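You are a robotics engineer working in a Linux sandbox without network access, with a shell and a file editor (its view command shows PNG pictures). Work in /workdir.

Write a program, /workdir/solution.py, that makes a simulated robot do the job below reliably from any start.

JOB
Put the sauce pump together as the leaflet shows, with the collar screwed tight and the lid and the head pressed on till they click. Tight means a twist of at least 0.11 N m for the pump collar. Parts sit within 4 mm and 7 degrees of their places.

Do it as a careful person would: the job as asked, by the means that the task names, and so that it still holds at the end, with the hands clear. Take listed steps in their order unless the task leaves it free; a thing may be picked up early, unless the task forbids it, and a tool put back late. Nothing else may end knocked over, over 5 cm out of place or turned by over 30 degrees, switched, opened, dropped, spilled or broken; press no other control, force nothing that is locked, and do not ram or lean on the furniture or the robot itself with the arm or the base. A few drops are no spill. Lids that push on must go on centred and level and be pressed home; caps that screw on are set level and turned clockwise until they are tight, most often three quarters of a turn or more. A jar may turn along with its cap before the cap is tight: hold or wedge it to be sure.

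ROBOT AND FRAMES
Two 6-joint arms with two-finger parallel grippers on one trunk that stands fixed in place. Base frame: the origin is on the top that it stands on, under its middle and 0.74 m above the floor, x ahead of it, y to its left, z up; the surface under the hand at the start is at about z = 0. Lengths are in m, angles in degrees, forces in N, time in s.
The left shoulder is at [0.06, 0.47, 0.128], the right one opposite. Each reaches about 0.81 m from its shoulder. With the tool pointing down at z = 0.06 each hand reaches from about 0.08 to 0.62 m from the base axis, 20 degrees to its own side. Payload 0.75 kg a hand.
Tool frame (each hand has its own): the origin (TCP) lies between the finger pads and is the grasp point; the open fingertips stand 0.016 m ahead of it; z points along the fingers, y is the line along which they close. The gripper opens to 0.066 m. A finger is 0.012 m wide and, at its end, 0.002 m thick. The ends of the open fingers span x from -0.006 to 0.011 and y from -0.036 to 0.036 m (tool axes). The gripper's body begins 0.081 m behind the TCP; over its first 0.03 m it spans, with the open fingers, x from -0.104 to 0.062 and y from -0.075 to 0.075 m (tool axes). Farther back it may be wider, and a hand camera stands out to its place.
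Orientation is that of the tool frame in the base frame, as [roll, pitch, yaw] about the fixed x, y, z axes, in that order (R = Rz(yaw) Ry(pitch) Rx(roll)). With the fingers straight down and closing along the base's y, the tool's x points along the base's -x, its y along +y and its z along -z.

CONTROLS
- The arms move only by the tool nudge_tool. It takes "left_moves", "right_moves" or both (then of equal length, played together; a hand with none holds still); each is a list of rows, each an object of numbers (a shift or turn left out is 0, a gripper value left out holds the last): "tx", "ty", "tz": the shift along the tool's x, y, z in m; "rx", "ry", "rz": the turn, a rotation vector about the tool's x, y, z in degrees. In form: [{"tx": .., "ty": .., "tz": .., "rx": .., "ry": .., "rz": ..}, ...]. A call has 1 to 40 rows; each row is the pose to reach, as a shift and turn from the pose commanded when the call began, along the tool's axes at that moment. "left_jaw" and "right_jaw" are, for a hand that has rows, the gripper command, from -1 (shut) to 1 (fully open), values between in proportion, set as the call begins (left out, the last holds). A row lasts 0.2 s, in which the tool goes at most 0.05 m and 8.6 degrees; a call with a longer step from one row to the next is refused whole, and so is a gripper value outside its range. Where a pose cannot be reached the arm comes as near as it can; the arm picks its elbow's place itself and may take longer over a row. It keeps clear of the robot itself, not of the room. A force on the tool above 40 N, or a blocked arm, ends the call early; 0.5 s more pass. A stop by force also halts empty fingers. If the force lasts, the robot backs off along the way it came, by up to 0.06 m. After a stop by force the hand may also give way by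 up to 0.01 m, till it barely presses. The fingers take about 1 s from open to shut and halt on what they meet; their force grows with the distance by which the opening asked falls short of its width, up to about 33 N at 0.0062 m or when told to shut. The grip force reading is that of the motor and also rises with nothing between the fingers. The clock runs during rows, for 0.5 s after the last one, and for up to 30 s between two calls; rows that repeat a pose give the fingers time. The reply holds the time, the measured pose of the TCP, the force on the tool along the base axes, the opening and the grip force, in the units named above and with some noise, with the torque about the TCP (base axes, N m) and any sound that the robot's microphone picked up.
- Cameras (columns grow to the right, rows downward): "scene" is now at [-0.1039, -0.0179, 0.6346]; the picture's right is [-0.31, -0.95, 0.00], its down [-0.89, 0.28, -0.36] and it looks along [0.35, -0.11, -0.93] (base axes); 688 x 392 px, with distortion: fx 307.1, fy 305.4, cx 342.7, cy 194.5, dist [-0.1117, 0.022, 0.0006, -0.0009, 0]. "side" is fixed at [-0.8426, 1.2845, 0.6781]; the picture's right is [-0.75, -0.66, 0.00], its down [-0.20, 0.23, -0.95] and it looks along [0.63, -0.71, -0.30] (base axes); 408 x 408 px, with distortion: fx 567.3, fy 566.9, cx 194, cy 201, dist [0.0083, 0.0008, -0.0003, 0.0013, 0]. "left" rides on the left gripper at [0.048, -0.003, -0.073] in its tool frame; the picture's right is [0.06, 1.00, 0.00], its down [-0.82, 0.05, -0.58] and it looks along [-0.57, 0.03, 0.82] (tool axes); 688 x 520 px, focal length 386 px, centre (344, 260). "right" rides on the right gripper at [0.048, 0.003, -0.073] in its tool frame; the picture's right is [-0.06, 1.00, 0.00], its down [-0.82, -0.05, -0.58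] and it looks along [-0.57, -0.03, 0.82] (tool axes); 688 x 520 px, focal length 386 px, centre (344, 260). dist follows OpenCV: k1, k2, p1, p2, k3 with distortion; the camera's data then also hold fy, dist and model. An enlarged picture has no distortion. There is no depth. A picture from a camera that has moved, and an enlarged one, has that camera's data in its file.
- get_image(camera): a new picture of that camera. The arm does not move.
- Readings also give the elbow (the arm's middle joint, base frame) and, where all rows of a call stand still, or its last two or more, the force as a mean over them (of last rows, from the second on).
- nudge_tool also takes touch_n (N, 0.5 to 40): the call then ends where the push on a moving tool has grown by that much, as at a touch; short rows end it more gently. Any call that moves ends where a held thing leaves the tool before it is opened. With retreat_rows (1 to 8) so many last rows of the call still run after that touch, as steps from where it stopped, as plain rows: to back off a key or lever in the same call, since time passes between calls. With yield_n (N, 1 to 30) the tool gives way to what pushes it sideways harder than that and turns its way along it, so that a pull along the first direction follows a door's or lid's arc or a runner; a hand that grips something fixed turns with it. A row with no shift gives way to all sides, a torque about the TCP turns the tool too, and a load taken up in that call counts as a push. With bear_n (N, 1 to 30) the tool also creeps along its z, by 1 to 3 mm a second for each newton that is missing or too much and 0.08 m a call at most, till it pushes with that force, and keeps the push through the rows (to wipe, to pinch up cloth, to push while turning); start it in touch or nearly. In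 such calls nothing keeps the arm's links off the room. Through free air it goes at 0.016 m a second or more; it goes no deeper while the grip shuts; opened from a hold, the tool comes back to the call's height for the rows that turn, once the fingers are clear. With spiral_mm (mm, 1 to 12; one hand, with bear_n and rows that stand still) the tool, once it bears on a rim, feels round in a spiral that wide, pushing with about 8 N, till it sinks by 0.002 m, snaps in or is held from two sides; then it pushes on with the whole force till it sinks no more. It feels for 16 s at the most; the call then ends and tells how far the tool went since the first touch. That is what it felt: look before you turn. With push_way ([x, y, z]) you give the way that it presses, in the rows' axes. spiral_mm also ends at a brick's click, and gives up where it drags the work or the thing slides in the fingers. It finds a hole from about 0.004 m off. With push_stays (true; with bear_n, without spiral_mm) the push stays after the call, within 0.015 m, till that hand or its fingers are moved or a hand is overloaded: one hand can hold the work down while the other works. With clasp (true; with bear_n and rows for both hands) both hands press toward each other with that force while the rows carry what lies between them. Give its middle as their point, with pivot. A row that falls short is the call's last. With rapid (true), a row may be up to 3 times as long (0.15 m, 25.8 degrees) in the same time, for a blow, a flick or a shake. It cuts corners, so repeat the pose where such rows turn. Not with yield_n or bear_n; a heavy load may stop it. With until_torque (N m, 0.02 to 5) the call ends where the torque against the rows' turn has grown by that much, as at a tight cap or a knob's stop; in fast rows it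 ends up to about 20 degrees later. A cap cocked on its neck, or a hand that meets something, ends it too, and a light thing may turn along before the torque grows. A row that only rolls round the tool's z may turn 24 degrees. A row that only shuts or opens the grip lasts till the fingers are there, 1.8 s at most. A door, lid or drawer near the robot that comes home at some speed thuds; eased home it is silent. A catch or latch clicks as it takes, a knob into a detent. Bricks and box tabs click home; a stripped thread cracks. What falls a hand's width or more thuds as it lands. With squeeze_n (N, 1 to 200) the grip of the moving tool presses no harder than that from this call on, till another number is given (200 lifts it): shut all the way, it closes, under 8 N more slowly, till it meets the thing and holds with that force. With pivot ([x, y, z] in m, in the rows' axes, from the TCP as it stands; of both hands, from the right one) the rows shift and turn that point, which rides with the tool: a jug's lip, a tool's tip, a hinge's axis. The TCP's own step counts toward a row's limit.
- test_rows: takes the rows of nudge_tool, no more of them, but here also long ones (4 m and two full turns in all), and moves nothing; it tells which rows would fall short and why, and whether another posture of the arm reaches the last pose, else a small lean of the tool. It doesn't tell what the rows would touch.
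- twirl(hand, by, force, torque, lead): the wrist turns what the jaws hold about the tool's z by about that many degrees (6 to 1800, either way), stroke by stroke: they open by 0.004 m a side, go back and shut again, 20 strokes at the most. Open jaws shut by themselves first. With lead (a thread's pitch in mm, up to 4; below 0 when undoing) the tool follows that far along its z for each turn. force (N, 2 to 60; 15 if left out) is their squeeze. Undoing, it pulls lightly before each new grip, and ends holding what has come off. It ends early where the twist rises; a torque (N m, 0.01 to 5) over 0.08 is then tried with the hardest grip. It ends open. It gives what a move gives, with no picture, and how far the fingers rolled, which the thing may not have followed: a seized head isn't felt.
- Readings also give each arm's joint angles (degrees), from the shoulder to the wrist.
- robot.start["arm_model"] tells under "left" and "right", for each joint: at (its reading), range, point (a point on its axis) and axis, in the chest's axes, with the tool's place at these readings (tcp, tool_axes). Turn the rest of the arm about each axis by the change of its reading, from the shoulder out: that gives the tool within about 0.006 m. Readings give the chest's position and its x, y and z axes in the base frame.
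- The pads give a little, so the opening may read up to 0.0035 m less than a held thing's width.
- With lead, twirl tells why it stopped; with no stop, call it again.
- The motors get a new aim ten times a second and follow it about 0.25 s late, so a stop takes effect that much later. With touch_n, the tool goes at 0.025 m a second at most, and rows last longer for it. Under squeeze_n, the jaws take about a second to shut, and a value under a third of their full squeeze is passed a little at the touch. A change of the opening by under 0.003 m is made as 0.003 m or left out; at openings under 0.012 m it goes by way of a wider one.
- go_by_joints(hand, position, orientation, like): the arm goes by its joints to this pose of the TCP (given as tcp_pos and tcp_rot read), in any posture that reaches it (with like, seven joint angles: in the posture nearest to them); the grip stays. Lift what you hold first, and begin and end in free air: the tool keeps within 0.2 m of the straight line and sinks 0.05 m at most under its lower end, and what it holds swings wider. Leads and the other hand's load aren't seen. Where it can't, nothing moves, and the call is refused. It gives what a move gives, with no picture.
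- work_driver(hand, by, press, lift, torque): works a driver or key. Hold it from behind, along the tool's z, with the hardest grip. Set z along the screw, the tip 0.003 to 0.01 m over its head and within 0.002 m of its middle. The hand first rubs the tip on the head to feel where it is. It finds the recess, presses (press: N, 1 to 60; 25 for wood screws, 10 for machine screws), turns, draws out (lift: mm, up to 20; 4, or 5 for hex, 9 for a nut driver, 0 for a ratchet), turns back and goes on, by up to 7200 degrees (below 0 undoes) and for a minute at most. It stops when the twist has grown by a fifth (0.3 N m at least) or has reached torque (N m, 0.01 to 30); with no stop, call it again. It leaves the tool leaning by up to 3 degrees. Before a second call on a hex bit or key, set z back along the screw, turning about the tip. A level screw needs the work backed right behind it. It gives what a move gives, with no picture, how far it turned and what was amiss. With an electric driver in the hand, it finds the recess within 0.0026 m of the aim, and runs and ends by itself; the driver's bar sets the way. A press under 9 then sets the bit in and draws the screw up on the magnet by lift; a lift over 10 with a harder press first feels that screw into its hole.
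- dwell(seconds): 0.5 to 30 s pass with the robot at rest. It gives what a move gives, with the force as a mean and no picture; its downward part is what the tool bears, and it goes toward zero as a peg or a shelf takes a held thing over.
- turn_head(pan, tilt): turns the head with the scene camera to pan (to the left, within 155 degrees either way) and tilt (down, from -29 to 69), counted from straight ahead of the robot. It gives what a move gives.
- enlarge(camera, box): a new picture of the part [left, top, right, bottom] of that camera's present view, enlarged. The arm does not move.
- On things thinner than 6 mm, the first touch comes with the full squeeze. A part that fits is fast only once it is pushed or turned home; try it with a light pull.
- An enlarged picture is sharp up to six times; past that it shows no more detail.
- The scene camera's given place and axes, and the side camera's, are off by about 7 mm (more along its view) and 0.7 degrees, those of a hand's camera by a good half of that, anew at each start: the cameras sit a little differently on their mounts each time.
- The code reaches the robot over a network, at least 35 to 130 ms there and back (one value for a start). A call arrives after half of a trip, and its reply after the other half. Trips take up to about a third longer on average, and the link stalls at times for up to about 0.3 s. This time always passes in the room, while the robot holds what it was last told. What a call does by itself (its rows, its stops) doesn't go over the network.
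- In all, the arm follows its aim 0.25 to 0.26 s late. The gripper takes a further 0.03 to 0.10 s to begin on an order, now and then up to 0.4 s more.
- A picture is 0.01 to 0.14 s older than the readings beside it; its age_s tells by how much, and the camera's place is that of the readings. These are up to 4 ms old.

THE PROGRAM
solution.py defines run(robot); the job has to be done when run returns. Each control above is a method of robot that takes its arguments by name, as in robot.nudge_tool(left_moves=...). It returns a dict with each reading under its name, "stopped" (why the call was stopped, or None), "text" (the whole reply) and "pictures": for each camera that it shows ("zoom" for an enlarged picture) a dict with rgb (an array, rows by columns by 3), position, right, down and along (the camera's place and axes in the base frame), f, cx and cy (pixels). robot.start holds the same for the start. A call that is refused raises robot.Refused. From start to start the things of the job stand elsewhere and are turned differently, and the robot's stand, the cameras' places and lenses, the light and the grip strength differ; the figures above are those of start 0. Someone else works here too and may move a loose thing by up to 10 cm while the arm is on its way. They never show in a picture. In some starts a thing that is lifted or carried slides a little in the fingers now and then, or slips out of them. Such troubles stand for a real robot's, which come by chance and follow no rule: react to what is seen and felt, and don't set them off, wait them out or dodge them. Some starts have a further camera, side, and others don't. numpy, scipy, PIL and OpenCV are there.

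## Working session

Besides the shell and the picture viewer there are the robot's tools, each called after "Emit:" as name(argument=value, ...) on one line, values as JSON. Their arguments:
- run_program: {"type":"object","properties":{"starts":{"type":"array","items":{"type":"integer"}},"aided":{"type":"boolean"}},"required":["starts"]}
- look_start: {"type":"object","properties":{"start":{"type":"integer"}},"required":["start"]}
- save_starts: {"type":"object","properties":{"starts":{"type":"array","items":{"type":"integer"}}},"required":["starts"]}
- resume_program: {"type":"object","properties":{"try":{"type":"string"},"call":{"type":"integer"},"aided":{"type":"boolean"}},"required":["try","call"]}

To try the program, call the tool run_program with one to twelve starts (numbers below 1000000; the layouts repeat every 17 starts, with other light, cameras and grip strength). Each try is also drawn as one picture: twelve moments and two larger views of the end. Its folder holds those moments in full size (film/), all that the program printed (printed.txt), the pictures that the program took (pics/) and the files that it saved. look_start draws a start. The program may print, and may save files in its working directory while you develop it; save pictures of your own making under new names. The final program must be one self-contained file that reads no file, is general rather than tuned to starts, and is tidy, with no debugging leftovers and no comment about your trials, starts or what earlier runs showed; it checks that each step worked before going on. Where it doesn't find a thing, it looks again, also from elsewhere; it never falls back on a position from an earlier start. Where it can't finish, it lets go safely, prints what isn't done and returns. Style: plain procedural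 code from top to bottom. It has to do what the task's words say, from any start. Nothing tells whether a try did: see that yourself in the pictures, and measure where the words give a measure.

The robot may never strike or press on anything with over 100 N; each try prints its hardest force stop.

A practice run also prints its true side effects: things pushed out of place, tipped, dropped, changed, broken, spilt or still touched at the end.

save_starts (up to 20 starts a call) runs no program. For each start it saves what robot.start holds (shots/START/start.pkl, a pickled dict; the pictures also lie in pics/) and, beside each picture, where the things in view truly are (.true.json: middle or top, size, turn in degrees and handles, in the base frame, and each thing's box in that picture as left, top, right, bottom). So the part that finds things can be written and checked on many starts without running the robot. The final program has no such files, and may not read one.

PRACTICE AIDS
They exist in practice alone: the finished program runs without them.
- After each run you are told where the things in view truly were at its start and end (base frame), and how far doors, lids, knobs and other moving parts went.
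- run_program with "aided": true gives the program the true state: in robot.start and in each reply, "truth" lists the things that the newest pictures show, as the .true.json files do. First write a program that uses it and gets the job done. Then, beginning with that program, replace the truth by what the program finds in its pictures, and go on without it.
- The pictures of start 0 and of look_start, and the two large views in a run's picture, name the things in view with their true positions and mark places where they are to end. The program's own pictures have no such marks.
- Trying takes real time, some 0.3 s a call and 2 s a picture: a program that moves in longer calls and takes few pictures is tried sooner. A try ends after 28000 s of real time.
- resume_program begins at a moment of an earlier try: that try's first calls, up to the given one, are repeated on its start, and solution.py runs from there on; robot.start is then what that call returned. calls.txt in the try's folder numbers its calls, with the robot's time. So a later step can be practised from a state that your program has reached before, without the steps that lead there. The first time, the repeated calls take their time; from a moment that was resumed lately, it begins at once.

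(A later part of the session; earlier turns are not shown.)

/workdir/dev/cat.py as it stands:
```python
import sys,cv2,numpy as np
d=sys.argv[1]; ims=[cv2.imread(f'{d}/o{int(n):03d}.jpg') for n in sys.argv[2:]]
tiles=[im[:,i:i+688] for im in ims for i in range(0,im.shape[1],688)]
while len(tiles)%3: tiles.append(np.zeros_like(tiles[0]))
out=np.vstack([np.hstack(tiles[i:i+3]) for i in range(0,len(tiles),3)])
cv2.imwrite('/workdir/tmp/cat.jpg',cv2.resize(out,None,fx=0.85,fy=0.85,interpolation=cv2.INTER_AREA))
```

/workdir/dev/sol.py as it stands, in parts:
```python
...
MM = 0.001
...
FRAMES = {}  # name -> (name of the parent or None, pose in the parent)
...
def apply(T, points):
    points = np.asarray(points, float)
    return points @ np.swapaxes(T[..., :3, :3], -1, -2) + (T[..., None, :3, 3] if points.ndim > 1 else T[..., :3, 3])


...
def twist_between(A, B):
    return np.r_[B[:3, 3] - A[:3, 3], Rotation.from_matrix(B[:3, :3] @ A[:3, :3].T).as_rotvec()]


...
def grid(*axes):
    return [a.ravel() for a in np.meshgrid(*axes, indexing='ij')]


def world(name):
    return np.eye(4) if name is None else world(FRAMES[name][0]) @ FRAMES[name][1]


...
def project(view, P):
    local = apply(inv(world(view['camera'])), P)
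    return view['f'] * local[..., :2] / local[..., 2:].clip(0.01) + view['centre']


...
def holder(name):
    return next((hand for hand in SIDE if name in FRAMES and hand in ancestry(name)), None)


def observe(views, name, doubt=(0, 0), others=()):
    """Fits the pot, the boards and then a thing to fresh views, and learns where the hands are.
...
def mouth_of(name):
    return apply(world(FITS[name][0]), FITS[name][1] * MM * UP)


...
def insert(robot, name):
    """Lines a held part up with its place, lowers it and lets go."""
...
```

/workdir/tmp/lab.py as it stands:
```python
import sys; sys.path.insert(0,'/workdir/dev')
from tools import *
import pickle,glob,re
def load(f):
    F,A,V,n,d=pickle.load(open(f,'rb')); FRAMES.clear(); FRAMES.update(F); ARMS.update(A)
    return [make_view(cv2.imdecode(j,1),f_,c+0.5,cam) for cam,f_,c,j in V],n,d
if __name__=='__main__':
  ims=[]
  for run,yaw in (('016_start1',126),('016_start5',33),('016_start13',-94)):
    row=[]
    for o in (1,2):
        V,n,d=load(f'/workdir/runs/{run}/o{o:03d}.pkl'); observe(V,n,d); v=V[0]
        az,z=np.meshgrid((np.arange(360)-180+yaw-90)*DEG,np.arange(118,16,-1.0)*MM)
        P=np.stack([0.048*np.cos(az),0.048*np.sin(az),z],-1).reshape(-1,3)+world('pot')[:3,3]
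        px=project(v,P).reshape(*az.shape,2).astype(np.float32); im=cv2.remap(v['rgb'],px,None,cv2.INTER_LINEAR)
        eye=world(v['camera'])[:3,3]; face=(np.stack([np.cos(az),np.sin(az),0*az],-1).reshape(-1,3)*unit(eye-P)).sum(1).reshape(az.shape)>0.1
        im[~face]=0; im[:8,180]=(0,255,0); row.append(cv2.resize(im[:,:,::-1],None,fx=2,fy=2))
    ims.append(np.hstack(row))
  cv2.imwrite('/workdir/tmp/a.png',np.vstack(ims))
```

View /workdir/tmp/a.png

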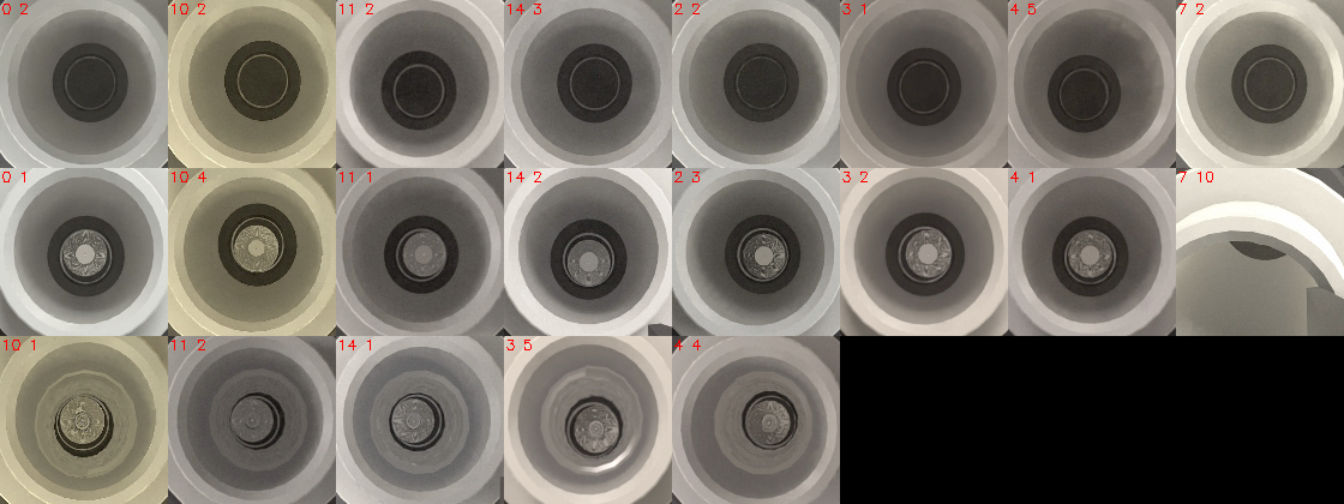

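```bash
cd /workdir; cat > tmp/b2.py <<'E'
import sys,pickle,re,glob; sys.path.insert(0,'tmp'); sys.path.insert(0,'dev')
from lab import *
def dark_share(view,k):
    eye=world(view['camera'])[:3,3]
    x,y=grid(*[np.arange(-10,10.1,0.2)*MM]*2)
    P=apply(world('barrel'),np.c_[x,y,np.full(len(x),0.13)][np.hypot(x,y)<0.0095])
    c,r=project(view,P).round().astype(int).clip(0,view['size']-1).T
    g=cv2.GaussianBlur(view['rgb'][:,:,1],(0,0),1.5)[r,c]
    h=norm(eye-mouth_of('ball'))
    return (g<k*np.median(g)).mean()*(9.5/11*(h+0.115)/h)**2, np.median(g), np.percentile(g,3),h
rows={}
for run in sorted(glob.glob('runs/020_*')):
    for f in sorted(glob.glob(run+'/o*.pkl')):
        F,A,V,n,d=pickle.load(open(f,'rb'))
        if n in('barrel','ball','spring') and len(V)==1 and V[0][1]>900 and d is not None:
            Vs,n,d=load(f); rows.setdefault(n,[]).append([dark_share(Vs[0],k)[0] for k in (0.5,0.6,0.7,0.8)]+list(dark_share(Vs[0],1)[1:]))
np.set_printoptions(precision=2,suppress=True)
for n in rows: print(n); print(np.array(rows[n]).T)
E
python3 tmp/b2.py
```

```text
barrel
[[ 0.87  0.95  0.9   0.95  0.84  0.94  0.83  0.92]
 [ 1.03  1.    0.98  1.01  1.03  1.02  1.    1.01]
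 [ 1.07  1.05  1.03  1.07  1.08  1.07  1.06  1.07]
 [ 1.11  1.11  1.1   1.11  1.1   1.11  1.1   1.11]
 [61.   73.   52.   57.   55.   48.   48.   84.  ]
 [24.   25.   15.   18.   21.   17.   17.   32.  ]
 [ 0.13  0.13  0.13  0.12  0.13  0.12  0.12  0.13]]
ball
[[  0.58   0.61   0.58   0.61   0.56   0.57   0.55   0.14]
 [  0.64   0.66   0.63   0.65   0.63   0.63   0.62   0.15]
 [  0.69   0.7    0.67   0.68   0.67   0.67   0.66   0.16]
 [  0.73   0.74   0.72   0.73   0.73   0.74   0.72   0.17]
 [ 66.    74.    51.    58.    46.    62.    52.   106.  ]
 [ 25.    22.    14.    17.    16.    21.    18.    42.  ]
 [  0.13   0.14   0.12   0.13   0.13   0.14   0.13   0.13]]
spring
[[ 0.16  0.15  0.16  0.16  0.16]
 [ 0.19  0.18  0.2   0.2   0.2 ]
 [ 0.23  0.2   0.24  0.27  0.27]
 [ 0.28  0.26  0.29  0.38  0.4 ]
 [88.   54.   77.   84.   72.  ]
 [24.   16.   25.   27.   23.  ]
 [ 0.14  0.12  0.12  0.13  0.13]]
```

```bash
cd /workdir; grep -h -E "find (ball|spring)" runs/020_start2/log.txt runs/020_start4/log.txt | sed -E 's/^ *[0-9]+\/ *[0-9]+ //; s/ +/ /g' | cut -c1-120; dev/lg 020_start2 246 251 'jaws|choose' 150; dev/lg 020_start4 219 225 'jaws|choose' 150;  dev/lg 020_start4 375 395 'jaws|choose|stops so' 150; dev/lg 020_start14 283 302 'jaws|choose|stops so' 150; cat runs/0{19,20}_*/log.txt | grep -E "find .* False" | awk '{for(i=1;i<=NF;i++) if($i=="find") print $(i+1), $(i+3)}' | sort | uniq -c | tr '\n' ';'
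```

```text
c15 find spring True 0.44 [ 214.1 -345.4 11.7] lean 90 true [0.213, -0.348, 0.01] 90
c15 find ball True 0.44 [ 345.4 -293. 14.5] lean 0 true [0.342, -0.293, 0.015] 0
c263 find ball True 0.43 [ 344.2 -292.1 13.5] lean 0 true [0.342, -0.293, 0.015] 0
c282 find ball True 0.36 [ 341.4 -289.1 12.9] lean 0 true [0.342, -0.293, 0.015] 0
c15 find spring True 0.44 [ 368.7 -112.2 11.1] lean 90 true [0.369, -0.119, 0.01] 90
c15 find ball True 0.50 [ 171. -317.2 14.5] lean 0 true [0.172, -0.32, 0.015] 0
c235 find spring True 0.47 [ 278.3 -110.6 10.6] lean 91 true [0.278, -0.115, 0.01] 90
c246 obs 33 ball [64] pot [0] | ball [-0.2 0.2 0.2] 0.0 | right [1.6 0.2 0.9] 0.5 err [-0.4 -1.7 -0.3]
c246 close_on right ball 237
c248 settle right [-3.1 -0. -8.4] 0.7 -> [1.6 -0.2 2.1] 0.3 in 1
c249 settle right [1.6 -0.2 -33.9] 0.3 -> [-1.3 0. 0.2] 0.3 in 1
c250 obs 34 ball [63 18] pot [0 0] | ball [0.1 0. -0. ] 0.0 | right [-0.5 2.8 -4.2] 0.4 err [-0.4 -1.6 -0.3]
c250 !! SETBACK the ball is not where it was
c250 recover
c222 fetch spring
c223 drive right n1 push 0 want [79.2 226. -227.1] short [6.1 0.6 6.1] F [-5.7, -6.3, 0.4] w 20.6 q [48. 22. 91. -0. 67. -15.]
c224 obs 37 spring [23] pot [54] | spring [-54.7 25.7 2.8] 143.5 | right [2.2 -0. -2.5] 0.3 | pot [0.5 -0.5 0. ] 0.0 err [33. 23.9 4.3]
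c224 !! SETBACK the spring is not where it was
c224 recover
c225 install spring
c225 survey
c375 install plunger
c375 survey
c376 drive left n1 push 0 want [7.5 251.4 24.9] short [-0.5 2.2 -1.7] F [4.3, -3.9, 2.5] w 36.8 q [-25. -22. 100. 0. 100. 0.]
c377 drive right n1 push 0 want [33.4 -361.5 39.5] short [2.2 2.5 1.5] F [5.7, 2.6, 4.2] w 19.4 q [25. -22. 100. 0. 100. 0.]
c386 find plunger False 0.00 true [0.263, -0.003, 0.176] 0
c386 saved 61
c386 hunt plunger
c387 drive right n1 push 0 want [2.2 2.5 1.5] short [-0.1 0.3 3.6] F [-3.5, -4.4, -5.3] w 19.4 q [25. -22. 100. 0. 100. 0.]
c388 drive left n1 push 0 want [121.5 -254.3 -70.5] short [-0.7 -3.4 7.9] F [-9.1, 8.3, -4.3] w 36.8 q [-41. 20. 65. -14. 85. 56.]
c389 obs 62 pot [66] pot [66] | pot [0.2 0.2 0. ] 0.0 | left [-1. 0.5 0.9] 0.5 err [-1. 3.4 0. ]
c389 find plunger False 0.17 true [0.263, -0.003, 0.176] 0
c389 saved 63
c390 drive left n1 push 0 want [-122.3 251.2 76.2] short [-2.2 -0.4 -2.9] F [5.5, -3.2, 5.3] w 36.8 q [-25. -22. 100. 0. 100. 0.]
c391 drive left n1 push 0 want [-2.2 -0.4 -2.9] short [-1.1 -0.8 0.7] F [0.9, 1.5, 3.3] w 36.8 q [-25. -22. 100. 0. 100. 0.]
c392 drive left n1 push 0 want [208.3 -213. -69.5] short [1.2 -2.1 8. ] F [-12.1, 6.5, -3.2] w 36.8 q [-31. 24. 60. -14. 79. 93.]
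c393 obs 64 pot [0] pot [0] | left [-0.7 0.3 0.5] 0.6 err [-1. 3.4 0. ]
c393 find plunger True 0.27 [503.6 105.5 9.1] lean 93 true [0.263, -0.003, 0.176] 0
c393 saved 65
c393 fetch plunger
c393 !! SETBACK no grasp of the plunger is within reach
c393 recover
c394 install plunger
c394 survey
c395 drive left n1 push 0 want [-208.2 210.2 77.7] short [-1.1 -1.2 -4. ] F [5.1, -3.5, 3.7] w 36.8 q [-25. -22. 100. 0. 100. 0.]
c283 install plunger
c283 survey
c284 drive left n1 push 0 want [65.9 312.9 37.1] short [-1.6 2.3 -2.2] F [5.0, -3.0, 5.1] w 48.0 q [-25. -22. 100. 0. 100. 0.]
c285 drive right n1 push 0 want [116.2 -307.9 45.8] short [-0.3 1. -7.2] F [4.4, 1.7, 5.4] w 19.5 q [25. -22. 100. 0. 100. 0.]
c294 find plunger False 0.23 true [0.181, -0.051, 0.176] 0
c294 saved 53
c294 hunt plunger
c295 drive right n1 push 0 want [-0.3 1. -7.2] short [-1. -0.6 2. ] F [1.2, -2.2, 3.5] w 19.5 q [25. -22. 100. 0. 100. 0.]
c296 drive left n1 push 0 want [-1.1 0.9 -1.6] short [-0.4 -1. 3.1] F [-2.3, 3.9, -4.7] w 48.0 q [-25. -22. 100. 0. 100. 0.]
c297 drive right n1 push 0 want [67.4 208.1 -67.5] short [-2.7 2.1 5. ] F [-6.8, -6.6, -3.1] w 19.5 q [39. 13. 77. 18. 92. -93.]
c298 obs 54 pot [68] pot [68] | pot [-1.4 0.9 0. ] 0.0 | right [0.7 0.1 0.5] 0.6 err [-8. -3.7 0. ]
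c298 find plunger False 0.22 true [0.181, -0.051, 0.176] 0
c298 saved 55
c299 drive right n1 push 0 want [-71.6 -206.8 74.4] short [-0.5 -0.1 -6. ] F [6.8, 2.1, 5.2] w 19.5 q [25. -22. 100. 0. 100. 0.]
c300 drive left n1 push 0 want [181.6 -133.5 -73.5] short [0.4 -1.2 3.4] F [-10.3, 4.3, -4.6] w 48.0 q [-24. 15. 75. -15. 82. 61.]
c301 obs 56 pot [80] pot [80] | pot [-1.5 -1.6 0. ] 0.0 | left [-1.4 -2.9 1.8] 0.6 err [-9.5 -5.4 0. ]
c301 find plunger True 0.27 [496.5 174.7 12.7] lean 88 true [0.181, -0.051, 0.176] 0
c301 saved 57
c301 fetch plunger
c301 !! SETBACK no grasp of the plunger is within reach
c301 recover
c302 install plunger
c302 survey
      5 ball 0.13;      1 ball 0.18;      4 plunger 0.00;      2 plunger 0.05;      1 plunger 0.08;      6 plunger 0.10;      2 plunger 0.13;      1 plunger 0.14;      2 plunger 0.17;      1 plunger 0.18;      1 plunger 0.19;      2 plunger 0.21;      3 plunger 0.22;      3 plunger 0.23;
```

```bash
cd /workdir; cat > tmp/b3.py <<'E'
import sys,pickle,re,glob; sys.path.insert(0,'tmp'); sys.path.insert(0,'dev')
from lab import *
ims=[]
for run in sorted(glob.glob('runs/0[12][09]_*')):
    L=open(run+'/log.txt').read()
    seen=0
    for m in re.finditer(r'obs (\d+) ball \[([ \d]+)\]',L):
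        q=m.group(2).split()
        if len(q)>2 or seen>3: continue
        V,n,d=load(run+'/o%03d.pkl'%int(m.group(1)))
        if FRAMES['ball'][0]=='barrel': continue
        seen+=1
        v=V[-1]; c=project(v,world('ball')[:3,3]); r=v['f']*0.013/norm(world(v['camera'])[:3,3]-world('ball')[:3,3])
        M=np.array([[r/55,0,c[0]-r],[0,r/55,c[1]-r]])
        im=cv2.warpAffine(v['rgb'],M,(110,110),flags=cv2.WARP_INVERSE_MAP|cv2.INTER_LINEAR)[:,:,::-1].copy()
        cv2.putText(im,run.split('start')[1]+':'+m.group(1)+' '+q[-1]+('h' if holder('ball') else ''),(1,11),0,0.4,(0,255,255)); ims.append(im)
ims+=[0*ims[0]]*(-len(ims)%12)
cv2.imwrite('tmp/a.png',np.vstack([np.hstack(ims[i:i+12]) for i in range(0,len(ims),12)]))
E
python3 tmp/b3.py
```

```text
Traceback (most recent call last):
  File "/workdir/tmp/b3.py", line 5, in <module>
    L=open(run+'/log.txt').read()
      ~~~~^^^^^^^^^^^^^^^^
FileNotFoundError: [Errno 2] No such file or directory: 'runs/010_start1/log.txt'
```

View /workdir/tmp/a.png

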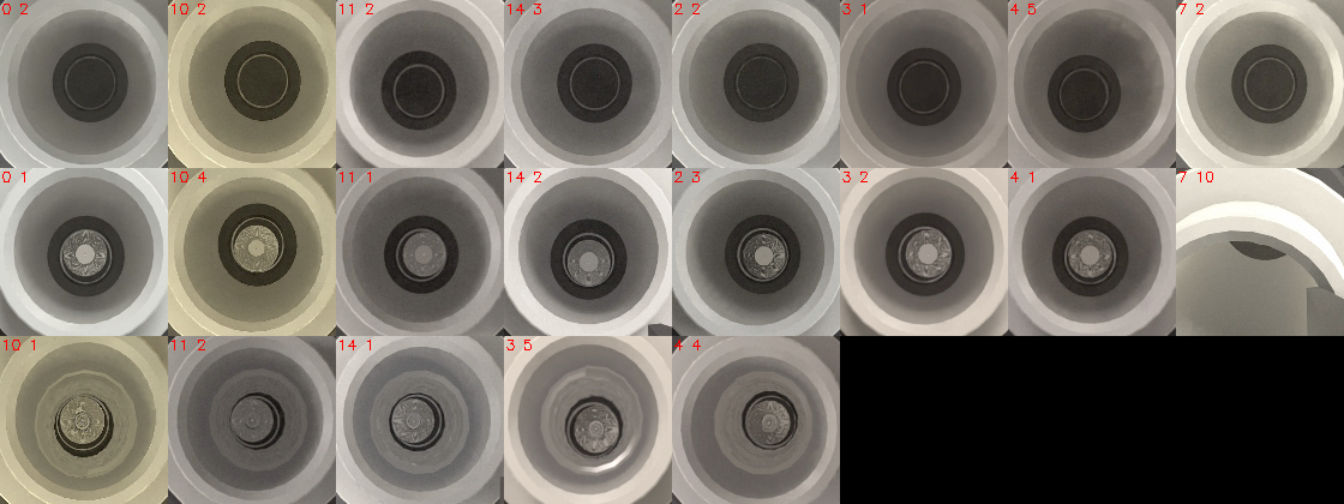

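```bash
cd /workdir; sed -i "s#glob.glob('runs/0\[12\]\[09\]_\*')#glob.glob('runs/019_*')+glob.glob('runs/020_*')#" tmp/b3.py; python3 tmp/b3.py
```

```text
(no output)
```

View /workdir/tmp/a.png

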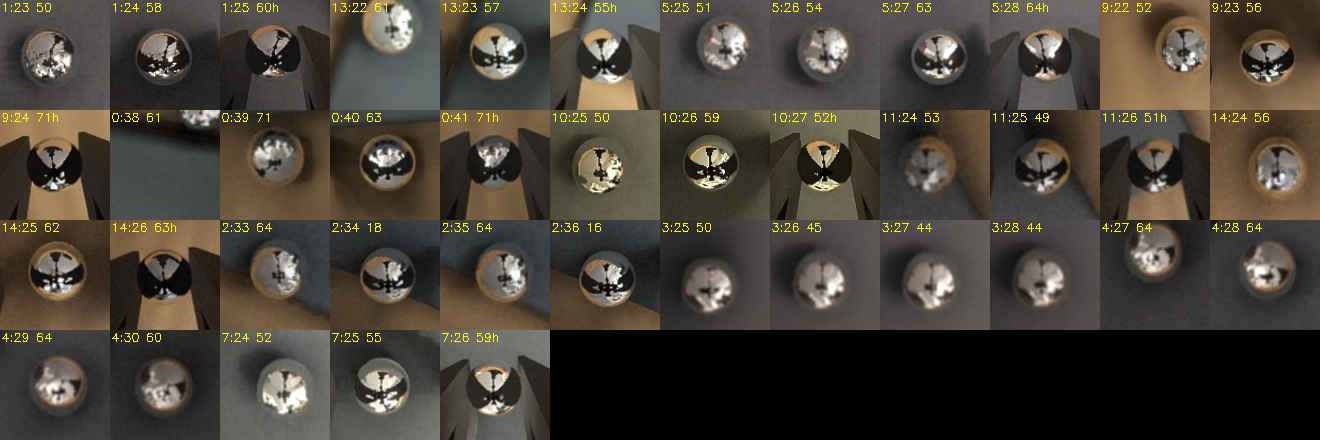

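```bash
cd /workdir; cat dev/tools.py | head -30; cat > tmp/b4.py <<'E'
import sys; sys.path.insert(0,'tmp'); sys.path.insert(0,'dev')
from lab import *
np.set_printoptions(precision=2,suppress=True)
for o in (34,36):
  for k in range(3):
    V,n,d=load(f'runs/020_start2/o{o:03d}.pkl'); a=world('right'); Q=observe(V,n,*d); print(o,{k:v for k,v in Q.items()},twist_between(a,world('right'))[:3]*1000)
E
python3 tmp/b4.py; python3 dev/cat.py runs/020_start2 34
```

```text
import sys; sys.path[:0]=['/workdir/dev','/workdir/tmp']
import sol as S; from sol import *; from data import *; from mont import mont
np.set_printoptions(precision=2,suppress=True,linewidth=170)
NAME={'sauce pot':'pot','pot lid':'lid','pump barrel':'barrel','valve ball':'ball','pump spring':'spring','pump plunger':'plunger','pump collar':'collar','pump head':'head','sauce pump works board':'works board','sauce pump cap board':'cap board','sauce pump leaflet':'leaflet'}
def cam_pose(p): return pose(p['position'],Rotation.from_matrix(np.c_[p['right'],p['down'],p['along']]).as_matrix())
def overlay(v,names,scale=1,gain=1):
    im=cv2.resize((255*(v['rgb'][:,:,::-1]/255.)**gain).astype(np.uint8),None,fx=scale,fy=scale,interpolation=cv2.INTER_CUBIC)
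    for n in names:
        for p in outline(v,n,8)[1]: cv2.circle(im,tuple(int(a) for a in ((p+0.5)*scale-0.5)*8),8,(0,255,0),-1,cv2.LINE_AA,3)
    return im
def stitch(T):
    f=900; W,H=1500,1200; M=np.zeros((H,W,3),np.uint8)
    for p in T:
        k=f/p['f']; A=np.array([[k,0,750-k*p['cx']+(k-1)/2],[0,k,560-k*p['cy']+(k-1)/2]])
        cv2.warpAffine(p['rgb'],A,(W,H),M,borderMode=cv2.BORDER_TRANSPARENT)
    return make_view(M,f,(750,560),'scene camera')
def read_pose(r,h): return pose(r[h+'_tcp_pos'],Rotation.from_euler('xyz',r[h+'_tcp_rot'],degrees=True).as_matrix())
def fixed():
    put('pole',pose((0,0,0),spin(1,-11*DEG)))
    for h in SIDE: put(h+' base',pose((0.06,0.47*SIDE[h],0)))
def plot(series,W=420,H=300,lines=False,title=''):
    im=np.full((H,W,3),255,np.uint8); X=np.concatenate([s[0] for s in series]); Y=np.concatenate([s[1] for s in series])
    x0,x1,y0,y1=np.nanmin(X),np.nanmax(X)+1e-9,np.nanmin(Y),np.nanmax(Y)+1e-9
    px=lambda x,y:(int(40+(x-x0)/(x1-x0)*(W-50)),int(H-20-(y-y0)/(y1-y0)*(H-40)))
    cv2.line(im,px(x0,0),px(x1,0),(200,200,200)); cv2.line(im,px(0,y0),px(0,y1),(200,200,200))
    for (x,y),c in zip(series,[(200,0,0),(0,0,220),(0,150,0),(0,140,220),(160,0,160),(0,0,0)]*4):
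        P=[px(a,b) for a,b in zip(x,y) if np.isfinite(a+b)]
        for p in P: cv2.circle(im,p,2,c,-1)
        if lines: cv2.polylines(im,[np.array(P)],False,c)
    for t,p in (('%.2f'%y1,(0,22)),('%.2f'%y0,(0,H-20)),('%.2f'%x0,(40,H-4)),('%.2f'%x1,(W-50,H-4)),(title,(W//2-40,12))): cv2.putText(im,t,p,0,0.4,(0,0,0))
34 {'pot': array([0., 0.]), 'works board': array([0.49, 0.66]), 'cap board': array([0., 0.]), 'ball': array([0.58, 0.19])} [-0.41  2.73 -4.14]
34 {'pot': array([0., 0.]), 'works board': array([0.5 , 0.66]), 'cap board': array([0., 0.]), 'ball': array([0.58, 0.17])} [-0.43  2.71 -4.13]
34 {'pot': array([0., 0.]), 'works board': array([0.49, 0.66]), 'cap board': array([0., 0.]), 'ball': array([0.58, 0.17])} [-0.41  2.72 -4.12]
36 {'pot': array([0., 0.]), 'works board': array([0.42, 0.63]), 'cap board': array([0., 0.]), 'ball': array([0.58, 0.16])} [-0.71  2.47 -4.4 ]
36 {'pot': array([0., 0.]), 'works board': array([0.38, 0.63]), 'cap board': array([0., 0.]), 'ball': array([0.58, 0.15])} [-0.69  2.49 -4.37]
36 {'pot': array([0., 0.]), 'works board': array([0.41, 0.63]), 'cap board': array([0., 0.]), 'ball': array([0.57, 0.16])} [-0.67  2.51 -4.36]
```

View /workdir/tmp/cat.jpg

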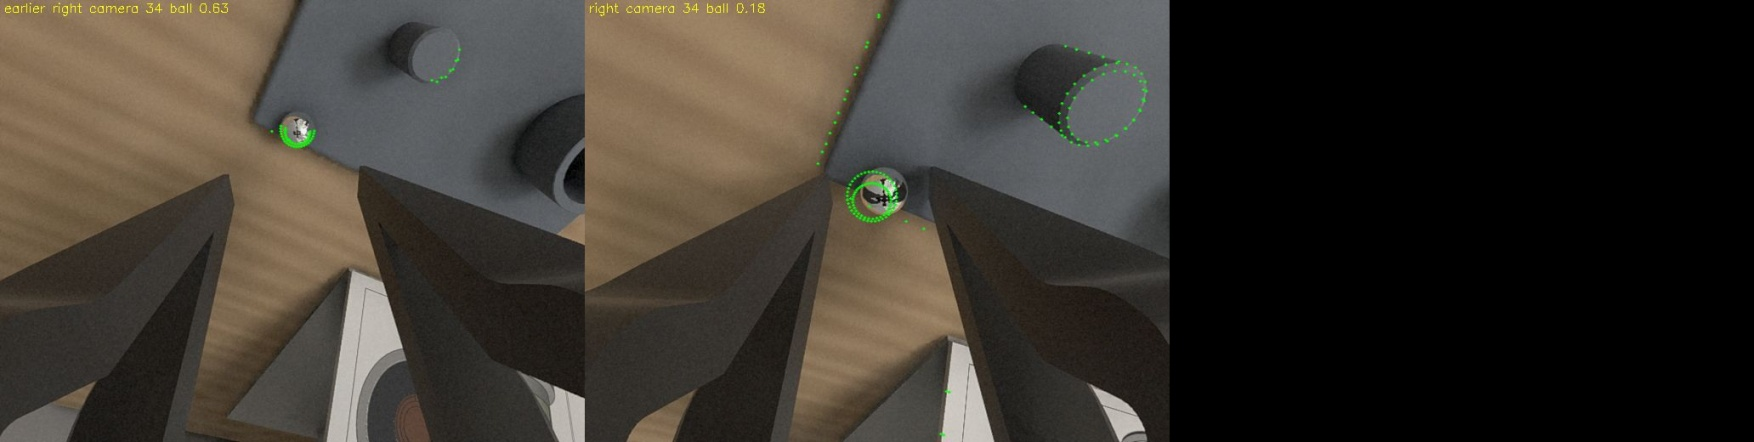

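```bash
cd /workdir; cat tmp/s7.py; cat dev/ed.py; cat build.py
```

```text
from lab import *
import sys
PAR={'plunger':[('piston top',[(3,1),(4,1),(5,1)]),('top chamfer z',[(3,1)]),('top chamfer r',[(4,0)]),('piston r',[(2,0),(3,0)]),('rod r',[(5,0),(6,0)]),('low chamfer z',[(2,1)]),('low chamfer r',[(1,0)]),('rod top',[(6,1),(7,1),(8,1)]),('rod chamfer z',[(6,1)]),('rod chamfer r',[(7,0)])],
'barrel':[('top',[(7,1),(8,1),(9,1)]),('flange top',[(5,1),(6,1)]),('flange low',[(3,1),(4,1)]),('flange r',[(4,0),(5,0)]),('r',[(2,0),(3,0)]),('neck r',[(6,0),(7,0)]),('lip r',[(8,0)]),('bore r',[(9,0),(10,0)]),('bore z',[(9,1)]),('nose z',[(2,1)]),('nose r',[(1,0)])],
'lid':[('top',[(6,1),(7,1),(8,1)]),('plate',[(4,1),(5,1)]),('r',[(3,0),(4,0)]),('neck r',[(5,0),(6,0)]),('lip r',[(7,0)]),('bore r',[(0,0),(8,0),(9,0)]),('bore z',[(8,1)])],
'collar':[('top',[(4,1),(5,1),(6,1)]),('r',[(3,0),(4,0)]),('chamfer z',[(4,1)]),('chamfer r',[(5,0)]),('hole',[(0,0),(6,0),(7,0)]),('ceiling',[(0,1),(1,1),(7,1)])],
'head':[('top',[(6,1),(7,1),(8,1)]),('under',[(4,1),(5,1)]),('r',[(5,0),(6,0)]),('stem r',[(3,0),(4,0)]),('chamfer z',[(6,1)]),('chamfer r',[(7,0)])]}
for name in sys.argv[1:]:
    data=[]
    for run in ('019_start1','019_start5','019_start9','019_start13'):
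        L=open(f'/workdir/runs/{run}/log.txt').read()
        if name=='plunger' and run.endswith('13'): continue
        os_=re.findall(r'obs (\d+) %s \[ ?\d+ +\d+[ \d]*\]'%name,L)
        for o in dict.fromkeys([os_[0],os_[len(os_)//2],os_[-2],os_[-1]]):
            V,n,d=load(f'/workdir/runs/{run}/o{int(o):03d}.pkl'); observe(V,n,*d); data.append((V,dict(FRAMES),{h:dict(a) for h,a in ARMS.items()}))
    prof=SOLIDS[name][0][1]
    def score():
        r=[]
        for V,F,A in data:
            FRAMES.clear(); FRAMES.update(F); ARMS.update(A)
            r.append(np.nanmean(fit(V,[[name]],{name:(0.5,0.3),'left':(0.3,0.1),'right':(0.3,0.1)})[0]))
        return np.nanmean(r)
    for label,idx in PAR[name]:
        base=prof.copy(); ds=np.array([-0.9,-0.5,-0.2,0,0.2,0.5,0.9]); sc=[]
        for d in ds:
            prof[:]=base
            for i in idx: prof[i]+=d*MM
            sc.append(score())
        sc=np.array(sc); b=ds[sc.argmax()] if sc.max()>sc[3]+0.003 else 0; prof[:]=base
        for i in idx: prof[i]+=b*MM
        print(name,label,(sc*1000).astype(int),b,flush=True)
    print(name,[tuple(round(float(x),1) for x in p) for p in prof/MM],flush=True)
def sub(p,*pairs):
    p='/workdir/'+p; s=open(p).read()
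    for a,b in zip(pairs[::2],pairs[1::2]):
        assert s.count(a)==1,(p,a,s.count(a))
        s=s.replace(a,b)
    open(p,'w').write(s)
def between(p,a,b,new):
    p='/workdir/'+p; s=open(p).read(); i=s.index(a); j=s.index(b,i) if b else len(s)
    open(p,'w').write(s[:i]+new+s[j:])
import glob,sys
s=''.join(open(f).read() for f in sorted(glob.glob('/workdir/src/[0-9]*.py'))).rstrip()+'\n'
open('/workdir/dev/sol.py','w').write(s)
for a in sys.argv[1:]:
    if a!='final': s+='\n\n'+open(f'/workdir/dev/{a}.py').read()
if len(sys.argv)>1: open('/workdir/solution.py','w').write(s)
```

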